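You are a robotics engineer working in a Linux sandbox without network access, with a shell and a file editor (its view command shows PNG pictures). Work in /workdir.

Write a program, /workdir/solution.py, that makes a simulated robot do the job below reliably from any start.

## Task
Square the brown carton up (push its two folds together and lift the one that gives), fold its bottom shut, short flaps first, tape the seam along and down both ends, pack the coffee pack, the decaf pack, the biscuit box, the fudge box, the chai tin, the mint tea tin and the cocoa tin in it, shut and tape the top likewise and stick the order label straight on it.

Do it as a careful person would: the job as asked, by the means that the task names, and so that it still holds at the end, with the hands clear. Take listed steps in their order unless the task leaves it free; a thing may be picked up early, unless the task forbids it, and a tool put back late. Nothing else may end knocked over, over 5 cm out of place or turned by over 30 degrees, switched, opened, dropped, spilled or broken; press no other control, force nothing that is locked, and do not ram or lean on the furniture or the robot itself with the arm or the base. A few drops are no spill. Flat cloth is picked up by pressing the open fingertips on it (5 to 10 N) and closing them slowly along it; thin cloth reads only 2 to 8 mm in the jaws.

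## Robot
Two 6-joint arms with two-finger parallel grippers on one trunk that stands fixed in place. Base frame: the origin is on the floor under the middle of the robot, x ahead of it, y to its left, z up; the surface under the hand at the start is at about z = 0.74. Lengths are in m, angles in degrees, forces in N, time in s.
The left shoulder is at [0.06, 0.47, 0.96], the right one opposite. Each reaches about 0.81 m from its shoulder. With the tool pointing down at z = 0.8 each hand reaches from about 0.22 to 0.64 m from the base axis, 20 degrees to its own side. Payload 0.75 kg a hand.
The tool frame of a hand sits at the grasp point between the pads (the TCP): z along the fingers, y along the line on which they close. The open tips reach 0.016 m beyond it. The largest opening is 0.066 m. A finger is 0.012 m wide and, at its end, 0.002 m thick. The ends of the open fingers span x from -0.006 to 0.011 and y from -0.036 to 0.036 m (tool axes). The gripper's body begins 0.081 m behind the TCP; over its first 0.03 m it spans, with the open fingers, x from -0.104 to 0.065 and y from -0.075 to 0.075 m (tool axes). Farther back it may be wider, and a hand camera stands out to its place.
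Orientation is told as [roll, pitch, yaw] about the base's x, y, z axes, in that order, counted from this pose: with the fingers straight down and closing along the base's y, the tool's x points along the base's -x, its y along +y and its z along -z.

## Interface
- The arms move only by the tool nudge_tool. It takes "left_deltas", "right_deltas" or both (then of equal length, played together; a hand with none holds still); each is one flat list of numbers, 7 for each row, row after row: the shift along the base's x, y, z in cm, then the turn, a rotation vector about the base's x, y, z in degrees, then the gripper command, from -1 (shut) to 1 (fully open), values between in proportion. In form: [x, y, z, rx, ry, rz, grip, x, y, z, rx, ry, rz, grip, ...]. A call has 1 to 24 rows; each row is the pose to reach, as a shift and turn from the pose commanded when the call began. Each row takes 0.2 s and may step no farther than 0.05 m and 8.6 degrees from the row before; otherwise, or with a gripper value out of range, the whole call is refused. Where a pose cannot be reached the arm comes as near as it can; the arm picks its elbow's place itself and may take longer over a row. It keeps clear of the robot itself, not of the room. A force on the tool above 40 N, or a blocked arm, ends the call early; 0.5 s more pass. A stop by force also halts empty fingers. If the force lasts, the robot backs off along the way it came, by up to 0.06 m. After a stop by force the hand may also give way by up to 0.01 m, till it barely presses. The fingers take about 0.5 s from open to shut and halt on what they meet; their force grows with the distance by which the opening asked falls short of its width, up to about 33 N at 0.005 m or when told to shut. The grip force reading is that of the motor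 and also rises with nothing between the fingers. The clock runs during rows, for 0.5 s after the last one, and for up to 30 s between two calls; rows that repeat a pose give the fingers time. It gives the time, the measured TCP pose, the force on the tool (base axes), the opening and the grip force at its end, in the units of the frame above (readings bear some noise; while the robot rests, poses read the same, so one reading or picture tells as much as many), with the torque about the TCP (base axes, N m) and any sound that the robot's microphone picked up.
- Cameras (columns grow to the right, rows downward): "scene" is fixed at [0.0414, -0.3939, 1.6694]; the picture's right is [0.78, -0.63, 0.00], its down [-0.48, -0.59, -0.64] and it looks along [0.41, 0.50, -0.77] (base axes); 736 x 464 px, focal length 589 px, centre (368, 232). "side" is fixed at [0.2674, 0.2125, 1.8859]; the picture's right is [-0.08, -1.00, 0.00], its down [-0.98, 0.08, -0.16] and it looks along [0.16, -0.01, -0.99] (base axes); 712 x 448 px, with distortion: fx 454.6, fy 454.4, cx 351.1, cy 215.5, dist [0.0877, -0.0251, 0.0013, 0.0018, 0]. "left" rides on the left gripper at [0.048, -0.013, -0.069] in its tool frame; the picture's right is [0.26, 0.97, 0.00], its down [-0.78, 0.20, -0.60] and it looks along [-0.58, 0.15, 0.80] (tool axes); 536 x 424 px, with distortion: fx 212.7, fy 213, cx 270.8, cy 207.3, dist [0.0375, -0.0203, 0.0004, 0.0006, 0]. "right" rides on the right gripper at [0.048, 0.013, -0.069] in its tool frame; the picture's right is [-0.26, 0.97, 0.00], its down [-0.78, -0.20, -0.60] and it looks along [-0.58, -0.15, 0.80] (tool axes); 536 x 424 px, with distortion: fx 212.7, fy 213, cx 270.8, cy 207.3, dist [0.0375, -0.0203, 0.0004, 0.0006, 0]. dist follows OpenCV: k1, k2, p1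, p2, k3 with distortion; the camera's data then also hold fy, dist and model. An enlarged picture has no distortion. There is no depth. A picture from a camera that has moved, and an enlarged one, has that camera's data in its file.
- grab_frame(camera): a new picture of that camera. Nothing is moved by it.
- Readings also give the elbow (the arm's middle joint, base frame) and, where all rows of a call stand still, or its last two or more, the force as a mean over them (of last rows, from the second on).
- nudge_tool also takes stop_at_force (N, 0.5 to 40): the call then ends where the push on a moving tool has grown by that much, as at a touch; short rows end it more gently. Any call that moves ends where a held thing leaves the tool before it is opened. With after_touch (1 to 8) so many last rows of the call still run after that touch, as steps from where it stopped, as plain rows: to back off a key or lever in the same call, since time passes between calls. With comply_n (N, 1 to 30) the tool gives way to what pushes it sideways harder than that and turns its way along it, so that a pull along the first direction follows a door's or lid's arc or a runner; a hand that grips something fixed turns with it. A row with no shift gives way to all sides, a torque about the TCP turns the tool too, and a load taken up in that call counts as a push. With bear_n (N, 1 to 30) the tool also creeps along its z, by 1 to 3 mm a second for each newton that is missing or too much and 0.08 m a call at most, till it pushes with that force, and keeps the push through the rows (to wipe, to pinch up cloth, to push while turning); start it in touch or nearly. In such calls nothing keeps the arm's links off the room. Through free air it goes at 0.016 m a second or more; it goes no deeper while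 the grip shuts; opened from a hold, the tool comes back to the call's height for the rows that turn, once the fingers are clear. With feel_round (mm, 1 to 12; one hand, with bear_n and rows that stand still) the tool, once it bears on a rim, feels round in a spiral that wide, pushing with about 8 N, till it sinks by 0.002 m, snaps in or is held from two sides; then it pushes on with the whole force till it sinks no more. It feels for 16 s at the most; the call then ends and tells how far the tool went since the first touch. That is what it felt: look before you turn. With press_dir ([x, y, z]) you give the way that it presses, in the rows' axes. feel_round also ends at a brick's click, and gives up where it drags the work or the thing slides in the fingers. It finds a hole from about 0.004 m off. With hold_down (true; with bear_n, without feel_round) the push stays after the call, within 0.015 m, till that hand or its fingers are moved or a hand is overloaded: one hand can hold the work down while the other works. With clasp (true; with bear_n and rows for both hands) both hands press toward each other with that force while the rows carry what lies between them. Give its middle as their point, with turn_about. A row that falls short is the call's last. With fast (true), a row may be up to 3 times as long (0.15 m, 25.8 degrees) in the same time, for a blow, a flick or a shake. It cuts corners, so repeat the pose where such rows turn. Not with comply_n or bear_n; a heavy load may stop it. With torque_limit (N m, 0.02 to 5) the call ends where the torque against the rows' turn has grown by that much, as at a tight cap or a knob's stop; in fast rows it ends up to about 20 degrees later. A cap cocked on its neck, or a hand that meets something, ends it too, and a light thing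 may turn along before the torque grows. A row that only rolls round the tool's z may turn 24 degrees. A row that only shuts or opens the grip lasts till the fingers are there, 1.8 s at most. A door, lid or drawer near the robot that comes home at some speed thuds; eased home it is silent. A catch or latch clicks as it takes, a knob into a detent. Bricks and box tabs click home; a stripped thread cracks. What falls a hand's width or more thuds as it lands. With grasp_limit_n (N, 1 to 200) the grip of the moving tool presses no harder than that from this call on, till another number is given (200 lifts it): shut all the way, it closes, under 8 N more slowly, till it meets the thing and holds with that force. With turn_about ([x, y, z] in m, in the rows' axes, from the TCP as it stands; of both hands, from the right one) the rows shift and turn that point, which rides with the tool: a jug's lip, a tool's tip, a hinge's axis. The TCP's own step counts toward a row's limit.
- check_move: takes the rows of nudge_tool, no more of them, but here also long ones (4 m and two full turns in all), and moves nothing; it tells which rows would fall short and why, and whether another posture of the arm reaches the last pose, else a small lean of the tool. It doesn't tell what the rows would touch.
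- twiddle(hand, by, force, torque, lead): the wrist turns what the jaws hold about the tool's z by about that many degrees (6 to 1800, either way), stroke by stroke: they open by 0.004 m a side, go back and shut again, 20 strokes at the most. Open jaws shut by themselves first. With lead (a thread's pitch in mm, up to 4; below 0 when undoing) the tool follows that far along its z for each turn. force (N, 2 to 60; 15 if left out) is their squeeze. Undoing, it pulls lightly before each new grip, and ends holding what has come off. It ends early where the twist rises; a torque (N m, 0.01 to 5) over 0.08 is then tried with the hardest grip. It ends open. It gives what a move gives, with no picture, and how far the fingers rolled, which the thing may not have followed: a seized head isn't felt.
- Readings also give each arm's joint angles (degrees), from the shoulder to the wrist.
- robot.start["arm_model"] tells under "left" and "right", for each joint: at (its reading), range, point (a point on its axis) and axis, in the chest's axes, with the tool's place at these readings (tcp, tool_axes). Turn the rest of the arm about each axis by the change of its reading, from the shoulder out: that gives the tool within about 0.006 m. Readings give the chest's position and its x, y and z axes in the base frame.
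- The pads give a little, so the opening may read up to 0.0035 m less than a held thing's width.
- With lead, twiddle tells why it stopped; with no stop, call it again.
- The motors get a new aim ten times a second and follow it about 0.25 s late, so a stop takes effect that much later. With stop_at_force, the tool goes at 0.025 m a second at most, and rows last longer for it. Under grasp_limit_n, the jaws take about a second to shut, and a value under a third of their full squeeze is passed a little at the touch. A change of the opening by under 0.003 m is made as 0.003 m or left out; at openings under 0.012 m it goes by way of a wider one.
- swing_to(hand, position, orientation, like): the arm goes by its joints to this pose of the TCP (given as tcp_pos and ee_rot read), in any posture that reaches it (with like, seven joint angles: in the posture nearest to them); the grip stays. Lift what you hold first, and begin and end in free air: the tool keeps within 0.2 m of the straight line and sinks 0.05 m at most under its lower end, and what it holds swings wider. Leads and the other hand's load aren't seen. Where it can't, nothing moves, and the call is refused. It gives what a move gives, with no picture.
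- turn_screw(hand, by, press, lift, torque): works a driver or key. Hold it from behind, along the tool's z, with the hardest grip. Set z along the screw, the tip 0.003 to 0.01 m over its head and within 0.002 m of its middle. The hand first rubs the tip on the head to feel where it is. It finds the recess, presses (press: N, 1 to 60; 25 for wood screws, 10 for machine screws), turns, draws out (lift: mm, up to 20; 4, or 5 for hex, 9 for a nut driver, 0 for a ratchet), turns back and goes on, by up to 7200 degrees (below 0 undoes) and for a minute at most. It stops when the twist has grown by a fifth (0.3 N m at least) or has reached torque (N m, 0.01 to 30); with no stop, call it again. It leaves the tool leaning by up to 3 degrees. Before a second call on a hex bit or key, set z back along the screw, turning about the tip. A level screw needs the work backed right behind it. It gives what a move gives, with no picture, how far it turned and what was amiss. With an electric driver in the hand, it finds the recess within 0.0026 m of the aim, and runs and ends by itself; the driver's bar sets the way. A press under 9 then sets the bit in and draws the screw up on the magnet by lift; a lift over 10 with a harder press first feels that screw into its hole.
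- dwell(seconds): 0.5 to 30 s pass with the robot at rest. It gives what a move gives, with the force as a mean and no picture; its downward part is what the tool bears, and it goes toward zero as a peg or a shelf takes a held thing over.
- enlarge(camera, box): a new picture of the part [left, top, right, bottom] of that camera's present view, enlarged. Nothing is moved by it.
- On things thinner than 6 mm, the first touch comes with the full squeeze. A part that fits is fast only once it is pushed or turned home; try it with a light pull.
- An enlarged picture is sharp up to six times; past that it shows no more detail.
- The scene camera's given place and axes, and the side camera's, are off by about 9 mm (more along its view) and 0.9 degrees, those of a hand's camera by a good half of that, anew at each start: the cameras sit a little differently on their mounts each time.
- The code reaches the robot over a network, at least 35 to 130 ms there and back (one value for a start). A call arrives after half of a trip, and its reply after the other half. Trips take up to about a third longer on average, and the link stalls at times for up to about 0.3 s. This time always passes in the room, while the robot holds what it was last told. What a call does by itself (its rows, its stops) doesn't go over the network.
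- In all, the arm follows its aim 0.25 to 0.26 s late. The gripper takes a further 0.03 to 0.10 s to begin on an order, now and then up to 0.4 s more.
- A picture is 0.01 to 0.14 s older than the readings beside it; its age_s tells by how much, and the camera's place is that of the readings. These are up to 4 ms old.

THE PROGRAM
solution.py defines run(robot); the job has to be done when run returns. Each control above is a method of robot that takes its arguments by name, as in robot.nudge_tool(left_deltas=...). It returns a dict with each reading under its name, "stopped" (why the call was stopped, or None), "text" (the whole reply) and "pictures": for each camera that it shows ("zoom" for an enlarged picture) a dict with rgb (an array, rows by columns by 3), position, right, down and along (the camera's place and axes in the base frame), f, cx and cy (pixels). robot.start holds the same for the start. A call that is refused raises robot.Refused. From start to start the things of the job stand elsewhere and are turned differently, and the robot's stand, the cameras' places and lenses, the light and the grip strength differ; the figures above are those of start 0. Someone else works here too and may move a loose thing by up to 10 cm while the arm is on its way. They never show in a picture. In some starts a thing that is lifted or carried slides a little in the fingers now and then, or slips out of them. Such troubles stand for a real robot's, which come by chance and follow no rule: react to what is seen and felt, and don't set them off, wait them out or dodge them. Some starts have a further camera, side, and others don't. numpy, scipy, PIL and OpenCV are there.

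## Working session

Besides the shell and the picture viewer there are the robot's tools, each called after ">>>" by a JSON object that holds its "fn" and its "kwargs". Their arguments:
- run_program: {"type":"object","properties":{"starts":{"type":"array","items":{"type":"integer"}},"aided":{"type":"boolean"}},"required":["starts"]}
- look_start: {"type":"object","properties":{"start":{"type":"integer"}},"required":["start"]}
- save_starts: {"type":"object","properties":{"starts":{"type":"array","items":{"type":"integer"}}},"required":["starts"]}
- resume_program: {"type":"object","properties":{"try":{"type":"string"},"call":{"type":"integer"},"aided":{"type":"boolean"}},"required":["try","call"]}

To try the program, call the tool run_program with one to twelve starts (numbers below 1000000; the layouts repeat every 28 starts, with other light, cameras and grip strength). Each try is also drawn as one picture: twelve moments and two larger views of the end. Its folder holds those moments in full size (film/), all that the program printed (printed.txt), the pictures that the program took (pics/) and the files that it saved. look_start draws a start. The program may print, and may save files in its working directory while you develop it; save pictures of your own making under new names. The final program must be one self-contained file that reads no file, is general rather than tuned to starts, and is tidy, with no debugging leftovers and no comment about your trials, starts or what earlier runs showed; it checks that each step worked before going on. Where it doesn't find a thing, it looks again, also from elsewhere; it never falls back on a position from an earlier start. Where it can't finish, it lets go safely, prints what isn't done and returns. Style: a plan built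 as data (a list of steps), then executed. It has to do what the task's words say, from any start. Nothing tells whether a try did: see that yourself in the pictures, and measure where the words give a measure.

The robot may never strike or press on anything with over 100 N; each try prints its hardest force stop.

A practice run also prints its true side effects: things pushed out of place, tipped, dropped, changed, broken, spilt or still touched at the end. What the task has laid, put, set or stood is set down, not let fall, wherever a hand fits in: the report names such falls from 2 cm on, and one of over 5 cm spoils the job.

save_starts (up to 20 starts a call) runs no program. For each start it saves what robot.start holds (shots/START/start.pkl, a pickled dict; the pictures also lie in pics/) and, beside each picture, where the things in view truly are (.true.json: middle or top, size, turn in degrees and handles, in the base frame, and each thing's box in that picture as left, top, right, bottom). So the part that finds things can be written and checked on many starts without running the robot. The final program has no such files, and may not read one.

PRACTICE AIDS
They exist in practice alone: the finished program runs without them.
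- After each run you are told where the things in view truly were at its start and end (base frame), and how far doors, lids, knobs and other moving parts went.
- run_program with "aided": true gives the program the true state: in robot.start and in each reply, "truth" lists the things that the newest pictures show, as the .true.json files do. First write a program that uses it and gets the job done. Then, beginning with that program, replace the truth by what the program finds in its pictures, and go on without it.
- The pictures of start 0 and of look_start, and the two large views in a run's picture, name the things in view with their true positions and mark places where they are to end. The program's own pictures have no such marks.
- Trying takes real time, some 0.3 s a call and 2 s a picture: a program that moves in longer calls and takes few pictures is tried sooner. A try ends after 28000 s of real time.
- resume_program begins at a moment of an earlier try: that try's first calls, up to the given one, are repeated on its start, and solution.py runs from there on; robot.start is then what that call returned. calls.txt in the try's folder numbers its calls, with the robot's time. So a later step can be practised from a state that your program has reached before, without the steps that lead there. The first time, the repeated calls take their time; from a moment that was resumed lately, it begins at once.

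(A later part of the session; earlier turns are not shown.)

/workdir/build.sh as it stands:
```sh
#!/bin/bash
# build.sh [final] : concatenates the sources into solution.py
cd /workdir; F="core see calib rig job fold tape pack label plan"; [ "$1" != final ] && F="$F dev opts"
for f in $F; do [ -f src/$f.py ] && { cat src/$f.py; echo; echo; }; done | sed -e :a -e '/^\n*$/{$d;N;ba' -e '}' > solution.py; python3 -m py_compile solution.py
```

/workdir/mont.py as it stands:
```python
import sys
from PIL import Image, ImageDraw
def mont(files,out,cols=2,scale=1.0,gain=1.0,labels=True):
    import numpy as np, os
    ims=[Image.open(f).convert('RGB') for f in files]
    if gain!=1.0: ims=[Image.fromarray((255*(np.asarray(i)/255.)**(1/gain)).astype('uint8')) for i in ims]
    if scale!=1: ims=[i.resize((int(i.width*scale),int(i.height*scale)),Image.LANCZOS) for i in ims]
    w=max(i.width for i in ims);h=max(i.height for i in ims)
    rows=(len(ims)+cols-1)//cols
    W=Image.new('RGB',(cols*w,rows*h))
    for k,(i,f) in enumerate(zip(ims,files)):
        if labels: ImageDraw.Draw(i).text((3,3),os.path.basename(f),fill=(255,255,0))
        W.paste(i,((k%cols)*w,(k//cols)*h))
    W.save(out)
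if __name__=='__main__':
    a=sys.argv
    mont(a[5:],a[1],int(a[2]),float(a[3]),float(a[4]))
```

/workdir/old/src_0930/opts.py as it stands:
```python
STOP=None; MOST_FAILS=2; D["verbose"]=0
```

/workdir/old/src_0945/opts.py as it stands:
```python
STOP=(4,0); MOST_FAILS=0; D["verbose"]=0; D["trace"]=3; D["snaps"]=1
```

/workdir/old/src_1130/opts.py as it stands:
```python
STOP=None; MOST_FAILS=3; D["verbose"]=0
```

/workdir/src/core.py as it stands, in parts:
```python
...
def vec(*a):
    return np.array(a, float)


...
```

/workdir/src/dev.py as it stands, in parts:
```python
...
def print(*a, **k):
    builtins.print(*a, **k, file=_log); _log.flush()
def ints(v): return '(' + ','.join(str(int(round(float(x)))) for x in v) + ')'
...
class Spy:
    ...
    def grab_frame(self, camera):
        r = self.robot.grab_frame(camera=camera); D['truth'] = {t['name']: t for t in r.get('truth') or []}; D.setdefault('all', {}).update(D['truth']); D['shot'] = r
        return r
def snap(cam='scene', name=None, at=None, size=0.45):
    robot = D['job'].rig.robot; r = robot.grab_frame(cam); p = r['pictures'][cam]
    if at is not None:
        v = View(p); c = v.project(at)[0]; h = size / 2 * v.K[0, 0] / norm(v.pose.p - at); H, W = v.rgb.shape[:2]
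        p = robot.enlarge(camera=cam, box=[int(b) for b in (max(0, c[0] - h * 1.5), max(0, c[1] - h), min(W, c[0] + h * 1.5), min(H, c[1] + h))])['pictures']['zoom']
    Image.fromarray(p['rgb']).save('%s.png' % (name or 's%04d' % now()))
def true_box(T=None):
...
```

>>> {"fn": "resume_program", "kwargs": {"try": "141_start5", "call": 22, "aided": true}}

```text
start 5: the program ran to its end; ended at 72 s after 26 calls; force stops 0; side effects: none; picture: runs/146_start5/film.png
truly, at the start (base frame, m): brown carton middle [0.404, 0.02, 0.742], turned -68.0 degrees; coffee pack middle [0.341, 0.291, 0.757], turned -17.0 degrees; brown carton inside top [0.363, 0.004, 0.828], turned -68.0 degrees; decaf pack middle [0.584, 0.496, 0.757], turned 74.0 degrees; biscuit box middle [0.338, 0.536, 0.755], turned -69.0 degrees; fudge box middle [0.477, 0.248, 0.754], turned 46.0 degrees; chai tin middle [0.311, 0.382, 0.758], turned -159.0 degrees; mint tea tin middle [0.62, 0.116, 0.758], turned -107.0 degrees; cocoa tin middle [0.423, 0.417, 0.758], turned -43.0 degrees; order label middle [0.686, -0.288, 0.815], turned -70.0 degrees; brown carton left bottom flap middle [0.308, 0.019, 0.749], turned to 0.0 degrees (shut 90.0, open 0.0); brown carton front bottom flap middle [0.317, -0.015, 0.742], turned to 0.0 degrees (shut 90.0, open 0.0); brown carton left wall middle [0.391, 0.053, 0.749], turned to 2.0 degrees (shut 90.0, open 0.0); brown carton back bottom flap middle [0.381, -0.172, 0.752], turned to 0.0 degrees (shut 90.0, open 0.0); brown carton left top flap middle [0.474, 0.087, 0.749], turned to 0.0 degrees (shut 90.0, open 0.0); brown carton front top flap middle [0.491, 0.056, 0.742], turned to 0.0 degrees (shut 90.0, open 0.0)
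truly, at the end (base frame, m): brown carton middle [0.411, -0.001, 0.742], turned -69.0 degrees; coffee pack middle [0.341, 0.291, 0.757], turned -17.0 degrees; brown carton inside top [0.37, -0.018, 0.828], turned -69.0 degrees; decaf pack middle [0.584, 0.496, 0.757], turned 74.0 degrees; biscuit box middle [0.338, 0.536, 0.755], turned -69.0 degrees; fudge box middle [0.477, 0.248, 0.754], turned 46.0 degrees; chai tin middle [0.311, 0.382, 0.758], turned -159.0 degrees; mint tea tin middle [0.62, 0.116, 0.758], turned -107.0 degrees; cocoa tin middle [0.423, 0.417, 0.758], turned -43.0 degrees; order label middle [0.686, -0.288, 0.815], turned -70.0 degrees; brown carton back bottom flap middle [0.321, -0.029, 0.915], turned to 0.0 degrees (shut 90.0, open 0.0); brown carton right bottom flap middle [0.371, -0.144, 0.829], turned to 0.0 degrees (shut 90.0, open 0.0); brown carton back wall middle [0.409, 0.005, 0.915], turned to 87.8 degrees (shut 90.0, open 0.0); brown carton right wall middle [0.454, -0.112, 0.829], turned to 92.2 degrees (shut 90.0, open 0.0); brown carton left wall middle [0.365, 0.115, 0.829], turned to 92.2 degrees (shut 90.0, open 0.0); brown carton left top flap middle [0.449, 0.148, 0.829], turned to -0.0 degrees (shut 90.0, open 0.0)
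truly, parts that move: brown carton left bottom flap turns from 90 (shut) to 0 (open) degrees: 0 at the start, 0 to 0 on the way, -0 at the end; brown carton front bottom flap turns from 90 (shut) to 0 (open) degrees: 0 at the start, 0 to 0 on the way, 0 at the end; brown carton left wall turns from 90 (shut) to 0 (open) degrees: 2 at the start, 2 to 135 on the way, 92.2 at the end; brown carton back bottom flap turns from 90 (shut) to 0 (open) degrees: 0 at the start, 0 to 0 on the way, 0 at the end; brown carton left top flap turns from 90 (shut) to 0 (open) degrees: 0 at the start, 0 to 0 on the way, -0 at the end; brown carton front top flap turns from 90 (shut) to 0 (open) degrees: 0 at the start, 0 to 0 on the way, 0 at the end; brown carton back wall turns from 90 (shut) to 0 (open) degrees: 178 at the start, 45 to 178 on the way, 87.8 at the end; brown carton right bottom flap turns from 90 (shut) to 0 (open) degrees: -0 at the start, -0 to -0 on the way, 0 at the end
```

```bash
cd /workdir && cat runs/146*/log.txt; echo 'STOP=(3,0); MOST_FAILS=0; D["verbose"]=0; D["trace"]=4; D["snaps"]=1' > src/opts.py; ./build.sh
```

```text
resume (np.float64(0.0), (2, 0))
STEP 2.0 square  t=29.2
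     t=31.4 l(367,120,828) F(3,-4,-7) r(518,-260,824) F(3,1,-1) 440.8
     t=32.2 l(368,119,828) F(6,-5,-5) r(516,-254,819) F(-5,-1,-3) 432.3
     t=33.0 l(368,119,828) F(5,-6,-5) r(519,-259,819) F(-7,-3,0) 438.4
     t=33.7 l(369,118,831) F(-2,3,6) r(519,-259,819) F(-6,-3,0) 437.1
     t=35.2 l(359,146,823) F(-1,2,10) r(519,-259,819) F(-7,-3,-1) 435.3
     t=36.6 l(357,149,746) F(3,-3,-7) r(517,-257,752) F(3,2,-4) 436.0
     t=37.3 l(357,149,746) F(3,-4,-7) r(518,-257,748) F(-7,-3,0) 436.6
     t=38.3 l(356,150,742) F(-1,3,3) r(517,-258,743) F(-13,-5,13) 438.9
     t=39.4 l(356,150,743) F(-4,5,7) r(516,-258,747) F(4,2,-4) 438.4
     t=40.2 l(356,150,743) F(-3,4,7) r(518,-258,751) F(8,3,-3) 438.7
     t=41.4 l(356,150,742) F(-16,19,19) r(516,-248,752) F(6,2,-10) 428.4
     t=42.5 l(359,145,742) F(-11,18,12) r(513,-242,752) F(8,-1,-14) 416.7
     t=46.0 l(360,142,742) F(-10,15,3) r(507,-221,835) F(3,-12,4) 402.7
     t=50.6 l(356,149,806) F(1,1,1) r(441,-57,912) F(-4,-2,2) 247.3
     t=52.1 l(309,277,870) F(0,4,1) r(440,-56,912) F(-1,-1,2) 359.9
     t=54.6 l(307,277,870) F(0,3,-1) r(411,19,867) F(-4,-6,6) 277.3
     t=65.7 l(307,277,871) F(-3,4,1) r(462,-98,917) F(5,2,2) 408.2
     t=66.6 l(306,277,871) F(-1,3,1) r(471,-139,957) F(-1,0,-2) 455.4
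     t=72.1 l(347,247,1075) F(-2,2,-1) r(416,-238,1061) F(5,0,3) 472.3
   watch t=72 m0.98 q0.88 n2 est (413,3,829) y22 sh92 U(0,0,0,0) | err(3,1,0) 0.2 up(9,4,0) phi92 
STEP 3.0 stop t=72.1
```

>>> {"fn": "resume_program", "kwargs": {"try": "141_start4", "call": 69, "aided": true}}

```text
start 4: the program ran to its end; ended at 183 s after 99 calls; force stops 0; side effects: none; picture: runs/147_start4/film.png
truly, at the start (base frame, m): brown carton middle [0.4, -0.085, 0.742], turned -90.0 degrees; coffee pack middle [0.304, 0.172, 0.757], turned -114.0 degrees; brown carton inside top [0.355, -0.085, 0.828], turned -90.0 degrees; decaf pack middle [0.42, 0.333, 0.757], turned 74.0 degrees; biscuit box middle [0.461, 0.151, 0.755], turned 24.0 degrees; fudge box middle [0.603, -0.041, 0.754], turned -148.0 degrees; chai tin middle [0.575, 0.096, 0.758], turned 164.0 degrees; mint tea tin middle [0.5, 0.245, 0.758], turned 106.0 degrees; cocoa tin middle [0.618, 0.211, 0.758], turned 14.0 degrees; order label middle [0.645, -0.47, 0.815], turned -90.0 degrees; brown carton left bottom flap middle [0.31, -0.05, 0.749], turned to 0.0 degrees (shut 90.0, open 0.0); brown carton front bottom flap middle [0.306, -0.085, 0.742], turned to 0.0 degrees (shut 90.0, open 0.0); brown carton left wall middle [0.4, -0.05, 0.749], turned to 2.0 degrees (shut 90.0, open 0.0); brown carton back bottom flap middle [0.306, -0.255, 0.752], turned to 0.0 degrees (shut 90.0, open 0.0); brown carton back wall middle [0.4, -0.255, 0.752], turned to 178.0 degrees (shut 90.0, open 0.0); brown carton left top flap middle [0.49, -0.05, 0.749], turned to 0.0 degrees (shut 90.0, open 0.0)
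truly, at the end (base frame, m): brown carton middle [0.401, -0.113, 0.742], turned -90.0 degrees; coffee pack middle [0.304, 0.172, 0.757], turned -114.0 degrees; brown carton inside top [0.356, -0.113, 0.828], turned -90.0 degrees; decaf pack middle [0.42, 0.333, 0.757], turned 74.0 degrees; biscuit box middle [0.591, 0.323, 0.755], turned -151.0 degrees; fudge box middle [0.608, -0.273, 0.754], turned 179.0 degrees; chai tin middle [0.575, 0.096, 0.758], turned 164.0 degrees; mint tea tin middle [0.5, 0.245, 0.758], turned 106.0 degrees; cocoa tin middle [0.618, 0.211, 0.758], turned 14.0 degrees; order label middle [0.645, -0.47, 0.815], turned -90.0 degrees; brown carton right wall middle [0.4, -0.23, 0.829], turned to 93.3 degrees (shut 90.0, open 0.0); brown carton right bottom flap middle [0.311, -0.23, 0.828], turned to -0.0 degrees (shut 90.0, open 0.0); brown carton left wall middle [0.402, 0.014, 0.828], turned to 93.3 degrees (shut 90.0, open 0.0); brown carton right top flap middle [0.49, -0.231, 0.828], turned to -0.0 degrees (shut 90.0, open 0.0); brown carton back wall middle [0.401, -0.103, 0.915], turned to 86.7 degrees (shut 90.0, open 0.0); brown carton left top flap middle [0.492, 0.013, 0.828], turned to -0.0 degrees (shut 90.0, open 0.0)
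truly, parts that move: brown carton left bottom flap turns from 90 (shut) to 0 (open) degrees: 0 at the start, 0 to 0 on the way, 0 at the end; brown carton front bottom flap turns from 90 (shut) to 0 (open) degrees: 0 at the start, 0 to 0 on the way, 0 at the end; brown carton left wall turns from 90 (shut) to 0 (open) degrees: 2 at the start, 2 to 135 on the way, 93.3 at the end; brown carton back bottom flap turns from 90 (shut) to 0 (open) degrees: 0 at the start, 0 to 0 on the way, 0 at the end; brown carton back wall turns from 90 (shut) to 0 (open) degrees: 178 at the start, 45 to 178 on the way, 86.7 at the end; brown carton left top flap turns from 90 (shut) to 0 (open) degrees: 0 at the start, 0 to 0 on the way, -0 at the end; brown carton front top flap turns from 90 (shut) to 0 (open) degrees: 0 at the start, 0 to 0 on the way, 0 at the end; brown carton right top flap turns from 90 (shut) to 0 (open) degrees: -0 at the start, -0 to -0 on the way, -0 at the end
```

```bash
cd /workdir && cat runs/147*/log.txt; ls runs/147*/s0*
```

```text
resume (np.float64(0.0), (2, 0))
STEP 2.0 square  t=121.5
   t=126.4 l tip(402,50,821) e(0,0,1) F(-6,7,3) box(400,-170,747) x(0,100,0) phi2 
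   t=130.6 l tip(403,50,743) e(1,-1,2) F(-3,4,7) r tip(404,-354,750) e(0,-1,3) F(-6,-4,13) box(400,-170,747) x(0,100,0) phi2 
   t=134.5 l tip(403,49,743) e(1,6,0) F(-11,14,12) r tip(404,-342,758) e(0,-2,-1) F(-2,-1,-6) box(400,-169,747) x(0,100,0) phi2 
   t=136.3 l tip(403,47,743) e(1,5,0) F(-12,20,11) r tip(403,-337,758) e(-1,3,-1) F(0,-2,-7) box(400,-164,747) x(1,100,0) phi2 
   t=138.4 l tip(405,45,743) e(3,2,0) F(-5,19,7) r tip(402,-338,761) e(-2,2,-4) F(-3,-16,1) box(400,-165,748) x(2,100,0) phi3 
   t=140.5 l tip(406,44,743) e(4,2,0) F(-5,24,5) r tip(401,-336,779) e(-3,1,-3) F(-2,-19,0) box(401,-165,757) x(2,100,0) phi9 
   t=142.6 l tip(407,45,742) e(4,3,0) F(-2,16,8) r tip(403,-327,821) e(-1,0,0) F(-5,-16,6) box(401,-159,777) x(2,100,0) phi23 
   t=144.2 l tip(407,46,742) e(5,3,-1) F(-6,18,6) r tip(403,-318,841) e(-1,0,0) F(-3,-12,5) box(402,-155,786) x(1,100,0) phi30 
   t=146.3 l tip(406,46,743) e(4,3,0) F(7,1,5) r tip(407,-298,874) e(3,-2,-1) F(-4,-10,5) box(404,-144,801) x(1,100,0) phi43 
   t=148.4 l tip(406,46,743) e(4,3,0) F(5,3,5) r tip(407,-271,901) e(2,0,2) F(0,-6,4) box(403,-131,814) x(1,100,1) phi56 
   t=150.4 l tip(404,42,748) e(2,5,-8) F(7,-1,-6) r tip(406,-233,925) e(2,0,3) F(-6,-7,9) box(402,-113,828) x(0,100,3) phi74 
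   t=152.5 l tip(400,37,775) e(-2,-2,-6) F(5,-2,-3) r tip(406,-187,936) e(3,4,3) F(-2,-1,9) box(400,-90,847) x(-1,99,16) phi98 
   t=154.5 l tip(401,51,800) e(-1,-1,-5) F(5,-2,-5) r tip(405,-145,932) e(1,2,0) F(0,1,5) box(401,-69,832) x(0,100,5) phi107 
   t=156.6 l tip(404,160,853) e(2,-3,2) F(3,1,-3) box(401,-69,826) x(0,100,0) phi104 
   t=158.0 l tip(403,188,869) e(1,-4,3) F(3,0,-3) box(401,-68,826) x(0,100,0) phi104 
   t=160.1 r tip(399,-106,914) e(-4,4,-6) F(0,1,3) box(396,-55,816) x(1,100,0) phi121 
   t=162.3 r tip(399,-72,888) e(-4,0,-8) F(-3,-4,6) box(397,-37,803) x(1,100,0) phi135 
   t=163.7 r tip(405,-60,888) e(2,1,0) F(-5,-5,11) box(403,-26,803) x(2,100,0) phi135 
   t=174.4 r tip(403,-105,908) e(0,0,-10) F(3,3,1) box(400,-58,814) x(2,100,0) phi124 
   t=176.4 r tip(405,-159,930) e(2,3,-3) F(2,1,6) box(401,-88,825) x(1,100,0) phi107 
   t=178.1 r tip(406,-187,935) e(2,4,3) F(3,1,4) box(401,-103,828) x(1,100,0) phi97 
   watch t=182 m0.98 q0.84 n2 est (404,-110,829) y0 sh93 U(0,0,0,0) | err(3,-2,1) 0.6 up(10,0,0) phi93 
STEP 3.0 stop t=181.9
runs/147_start4/s0126.png
runs/147_start4/s0130.png
runs/147_start4/s0134.png
runs/147_start4/s0136.png
runs/147_start4/s0138.png
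runs/147_start4/s0140.png
runs/147_start4/s0142.png
runs/147_start4/s0144.png
runs/147_start4/s0146.png
runs/147_start4/s0148.png
runs/147_start4/s0150.png
runs/147_start4/s0152.png
runs/147_start4/s0154.png
runs/147_start4/s0156.png
runs/147_start4/s0158.png
runs/147_start4/s0160.png
runs/147_start4/s0162.png
runs/147_start4/s0163.png
runs/147_start4/s0174.png
runs/147_start4/s0176.png
runs/147_start4/s0178.png
```

```bash
cd /workdir && sed -n 69,102p runs/141_start4/calls.txt | cut -c1-90; grep -n -A12 "STEP 2.0" runs/141_start4/log.txt | cut -c1-220 | head -40; python3 mont.py v/a.png 4 0.5 1.2 runs/147_start4/s014[68].png runs/147_start4/s015[0246].png runs/147_start4/s016[03].png
```

```text
69 121.5 s nudge_tool
70 123.8 s nudge_tool
71 124.8 s nudge_tool
72 125.0 s grab_frame
73 125.1 s grab_frame
74 126.6 s nudge_tool
75 128.2 s nudge_tool
76 129.0 s nudge_tool
77 129.8 s nudge_tool
78 130.9 s nudge_tool
79 131.9 s nudge_tool
80 133.0 s nudge_tool
81 133.8 s nudge_tool
82 134.7 s nudge_tool
83 135.9 s nudge_tool
84 138.2 s nudge_tool
85 140.4 s nudge_tool
86 145.1 s nudge_tool
87 146.8 s nudge_tool
88 149.2 s nudge_tool
89 157.8 s dwell
90 160.5 s nudge_tool
91 161.5 s nudge_tool
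92 163.6 s nudge_tool
93 163.8 s grab_frame
94 163.9 s grab_frame
95 164.2 s grab_frame
96 164.4 s enlarge
97 166.0 s nudge_tool
98 167.5 s nudge_tool
99 168.9 s nudge_tool
100 170.4 s nudge_tool
101 172.3 s nudge_tool
102 172.4 s grab_frame
21:STEP 2.0 square  t=121.5
22-   watch t=164 m0.98 q0.95 n2 est (398,34,792) y6 sh34 U(0,0,0,0) | err(2,0,1) 0.6 up(10,1,0) phi34 
23-STEP 2.1 check false t=163.6
24-   FAILED t=163.6 | l p(403,166,1078) e(3,-5,2) r0.8 F(1,0,-3) o65.8 | r p(404,-348,1077) e(3,-1,2) r0.6 F(-5,1,-3) o65.7
25-    est (398,34,792) y6 sh34 U(0,0,0,0) | err(2,0,1) 0.6 up(10,1,0) phi34 
26-square the carton up: it didn't work
27-   watch t=172 m0.97 q0.91 n2 est (398,33,792) y6 sh34 U(0,0,0,0) | err(2,-1,1) 0.7 up(10,1,0) phi34 
28-   recovered t=172
29-STEP 2.1 check false t=172.3
30:STEP 2.0 square  t=172.3
31-   FAILED t=213.6 | l p(299,372,1081) e(0,1,5) r1.1 F(5,1,2) o66.0 | r p(307,-161,1092) e(-2,1,3) r1.5 F(5,3,3) o65.7
32-    est (392,100,829) y6 sh88 U(0,0,0,0) | err(1,-135,23) 1.5 up(10,1,0) phi32 
33-square the carton up: the carton isn't as it should be
34-square the carton up: the carton isn't as it should be
35-square the carton up: the carton isn't as it should be
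36-NOT DONE square the carton up
```

View /workdir/v/a.png

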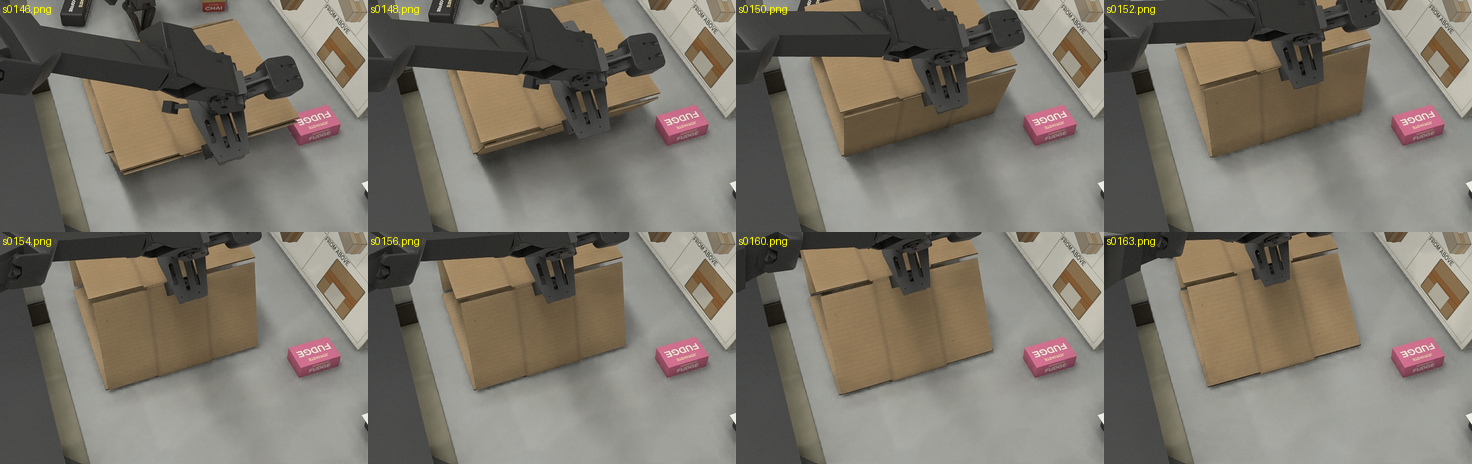

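```bash
cd /workdir && cat > src/opts.py <<'EOF'
STOP=None; MOST_FAILS=0
def restore(job): return (0,0)
def experiment(job):
    r=job.rig.robot; r.grab_frame('scene'); b=true_box()
    print('box%s x%s phi%.0f'%(ints(1000*b[0].p),ints(100*b[0].R[:,0]),b[1]),[(a.name,ints(1000*(a.pose@vec(0.0025,-0.033*(a.opening>0.03),0.016))),ints(a.force)) for a in job.arms])
    snap('scene','a',b[0].p,0.5)
    if 'side' in r.start['pictures'] or True:
        try: snap('side','b',b[0].p,0.5)
        except Exception as e: print(e)
EOF
./build.sh
```

```text
(no output)
```

>>> {"fn": "resume_program", "kwargs": {"try": "141_start4", "call": 86, "aided": true}}

```text
start 4: the program ran to its end; ended at 146 s after 5 calls; force stops 0; side effects: tp carton right is still touched; tp carton left is still touched; picture: runs/148_start4/film.png
truly, at the start (base frame, m): brown carton middle [0.4, -0.085, 0.742], turned -90.0 degrees; coffee pack middle [0.304, 0.172, 0.757], turned -114.0 degrees; brown carton inside top [0.355, -0.085, 0.828], turned -90.0 degrees; decaf pack middle [0.42, 0.333, 0.757], turned 74.0 degrees; biscuit box middle [0.461, 0.151, 0.755], turned 24.0 degrees; fudge box middle [0.603, -0.041, 0.754], turned -148.0 degrees; chai tin middle [0.575, 0.096, 0.758], turned 164.0 degrees; mint tea tin middle [0.5, 0.245, 0.758], turned 106.0 degrees; cocoa tin middle [0.618, 0.211, 0.758], turned 14.0 degrees; order label middle [0.645, -0.47, 0.815], turned -90.0 degrees; brown carton left bottom flap middle [0.31, -0.05, 0.749], turned to 0.0 degrees (shut 90.0, open 0.0); brown carton front bottom flap middle [0.306, -0.085, 0.742], turned to 0.0 degrees (shut 90.0, open 0.0); brown carton left wall middle [0.4, -0.05, 0.749], turned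 to 2.0 degrees (shut 90.0, open 0.0); brown carton back bottom flap middle [0.306, -0.255, 0.752], turned to 0.0 degrees (shut 90.0, open 0.0); brown carton back wall middle [0.4, -0.255, 0.752], turned to 178.0 degrees (shut 90.0, open 0.0); brown carton left top flap middle [0.49, -0.05, 0.749], turned to 0.0 degrees (shut 90.0, open 0.0)
truly, at the end (base frame, m): brown carton middle [0.4, -0.089, 0.742], turned -90.0 degrees; coffee pack middle [0.304, 0.172, 0.757], turned -114.0 degrees; brown carton inside top [0.355, -0.088, 0.829], turned -90.0 degrees; decaf pack middle [0.42, 0.333, 0.757], turned 74.0 degrees; biscuit box middle [0.591, 0.323, 0.755], turned -151.0 degrees; fudge box middle [0.608, -0.273, 0.754], turned 179.0 degrees; chai tin middle [0.575, 0.096, 0.758], turned 164.0 degrees; mint tea tin middle [0.5, 0.245, 0.758], turned 106.0 degrees; cocoa tin middle [0.618, 0.211, 0.758], turned 14.0 degrees; order label middle [0.645, -0.47, 0.815], turned -90.0 degrees; brown carton left wall middle [0.401, 0.053, 0.826], turned to 103.2 degrees (shut 90.0, open 0.0); brown carton left top flap middle [0.491, 0.052, 0.826], turned to 0.0 degrees (shut 90.0, open 0.0); brown carton left bottom flap middle [0.311, 0.053, 0.826], turned to -0.0 degrees (shut 90.0, open 0.0); brown carton right wall middle [0.399, -0.191, 0.827], turned to 103.2 degrees (shut 90.0, open 0.0); brown carton back wall middle [0.4, -0.05, 0.911], turned to 76.8 degrees (shut 90.0, open 0.0); brown carton right bottom flap middle [0.309, -0.19, 0.827], turned to -0.0 degrees (shut 90.0, open 0.0)
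truly, parts that move: brown carton left bottom flap turns from 90 (shut) to 0 (open) degrees: 0 at the start, 0 to 0 on the way, -0 at the end; brown carton front bottom flap turns from 90 (shut) to 0 (open) degrees: 0 at the start, 0 to 0 on the way, 0 at the end; brown carton left wall turns from 90 (shut) to 0 (open) degrees: 2 at the start, 2 to 103.2 on the way, 103.2 at the end; brown carton back bottom flap turns from 90 (shut) to 0 (open) degrees: 0 at the start, 0 to 0 on the way, 0 at the end; brown carton back wall turns from 90 (shut) to 0 (open) degrees: 178 at the start, 76.8 to 178 on the way, 76.8 at the end; brown carton left top flap turns from 90 (shut) to 0 (open) degrees: 0 at the start, 0 to 0 on the way, 0 at the end; brown carton back top flap turns from 90 (shut) to 0 (open) degrees: 0 at the start, 0 to 0 on the way, 0 at the end; brown carton right top flap turns from 90 (shut) to 0 (open) degrees: -0 at the start, -0 to -0 on the way, -0 at the end
```

>>> {"fn": "resume_program", "kwargs": {"try": "141_start4", "call": 87, "aided": true}}

```text
start 4: the program ran to its end; ended at 148 s after 5 calls; force stops 0; side effects: tp carton right is still touched; picture: runs/149_start4/film.png
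truly, at the start (base frame, m): brown carton middle [0.4, -0.085, 0.742], turned -90.0 degrees; coffee pack middle [0.304, 0.172, 0.757], turned -114.0 degrees; brown carton inside top [0.355, -0.085, 0.828], turned -90.0 degrees; decaf pack middle [0.42, 0.333, 0.757], turned 74.0 degrees; biscuit box middle [0.461, 0.151, 0.755], turned 24.0 degrees; fudge box middle [0.603, -0.041, 0.754], turned -148.0 degrees; chai tin middle [0.575, 0.096, 0.758], turned 164.0 degrees; mint tea tin middle [0.5, 0.245, 0.758], turned 106.0 degrees; cocoa tin middle [0.618, 0.211, 0.758], turned 14.0 degrees; order label middle [0.645, -0.47, 0.815], turned -90.0 degrees; brown carton left bottom flap middle [0.31, -0.05, 0.749], turned to 0.0 degrees (shut 90.0, open 0.0); brown carton front bottom flap middle [0.306, -0.085, 0.742], turned to 0.0 degrees (shut 90.0, open 0.0); brown carton left wall middle [0.4, -0.05, 0.749], turned to 2.0 degrees (shut 90.0, open 0.0); brown carton back bottom flap middle [0.306, -0.255, 0.752], turned to 0.0 degrees (shut 90.0, open 0.0); brown carton back wall middle [0.4, -0.255, 0.752], turned to 178.0 degrees (shut 90.0, open 0.0); brown carton left top flap middle [0.49, -0.05, 0.749], turned to 0.0 degrees (shut 90.0, open 0.0)
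truly, at the end (base frame, m): brown carton middle [0.402, -0.003, 0.742], turned -91.0 degrees; coffee pack middle [0.304, 0.174, 0.757], turned -114.0 degrees; decaf pack middle [0.42, 0.333, 0.757], turned 74.0 degrees; biscuit box middle [0.591, 0.323, 0.755], turned -151.0 degrees; fudge box middle [0.608, -0.273, 0.754], turned 179.0 degrees; chai tin middle [0.575, 0.096, 0.758], turned 164.0 degrees; mint tea tin middle [0.5, 0.245, 0.758], turned 106.0 degrees; cocoa tin middle [0.618, 0.211, 0.758], turned 14.0 degrees; order label middle [0.645, -0.47, 0.815], turned -90.0 degrees; brown carton right wall middle [0.398, -0.15, 0.825], turned to 72.6 degrees (shut 90.0, open 0.0); brown carton back wall middle [0.401, -0.053, 0.908], turned to 107.4 degrees (shut 90.0, open 0.0); brown carton left wall middle [0.404, 0.094, 0.825], turned to 72.6 degrees (shut 90.0, open 0.0); brown carton right bottom flap middle [0.309, -0.148, 0.825], turned to -0.0 degrees (shut 90.0, open 0.0); brown carton right top flap middle [0.488, -0.152, 0.825], turned to -0.0 degrees (shut 90.0, open 0.0); brown carton back bottom flap middle [0.307, -0.051, 0.908], turned to 0.0 degrees (shut 90.0, open 0.0); brown carton back top flap middle [0.494, -0.055, 0.908], turned to 0.0 degrees (shut 90.0, open 0.0)
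truly, parts that move: brown carton left bottom flap turns from 90 (shut) to 0 (open) degrees: 0 at the start, 0 to 0 on the way, -0 at the end; brown carton front bottom flap turns from 90 (shut) to 0 (open) degrees: 0 at the start, 0 to 0 on the way, 0 at the end; brown carton left wall turns from 90 (shut) to 0 (open) degrees: 2 at the start, 2 to 103.2 on the way, 72.6 at the end; brown carton back bottom flap turns from 90 (shut) to 0 (open) degrees: 0 at the start, 0 to 0 on the way, 0 at the end; brown carton back wall turns from 90 (shut) to 0 (open) degrees: 178 at the start, 76.8 to 178 on the way, 107.4 at the end; brown carton left top flap turns from 90 (shut) to 0 (open) degrees: 0 at the start, 0 to 0 on the way, 0 at the end; brown carton right wall turns from 90 (shut) to 0 (open) degrees: 103.2 at the start, 72.6 to 103.2 on the way, 72.6 at the end; brown carton right bottom flap turns from 90 (shut) to 0 (open) degrees: -0 at the start, -0 to -0 on the way, -0 at the end
```

```bash
cd /workdir && cat runs/148*/log.txt runs/149*/log.txt; python3 mont.py v/a.png 2 0.7 1.2 runs/14[89]*/[ab].png
```

```text
box(400,-69,826) x(1,100,0) phi103 [('left', '(390,50,790)', '(7,-2,-6)'), ('right', '(401,-179,901)', '(-5,-5,2)')]
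box(401,-28,825) x(2,100,0) phi73 [('left', '(395,189,855)', '(6,-2,-4)'), ('right', '(399,-176,900)', '(-4,-4,1)')]
```

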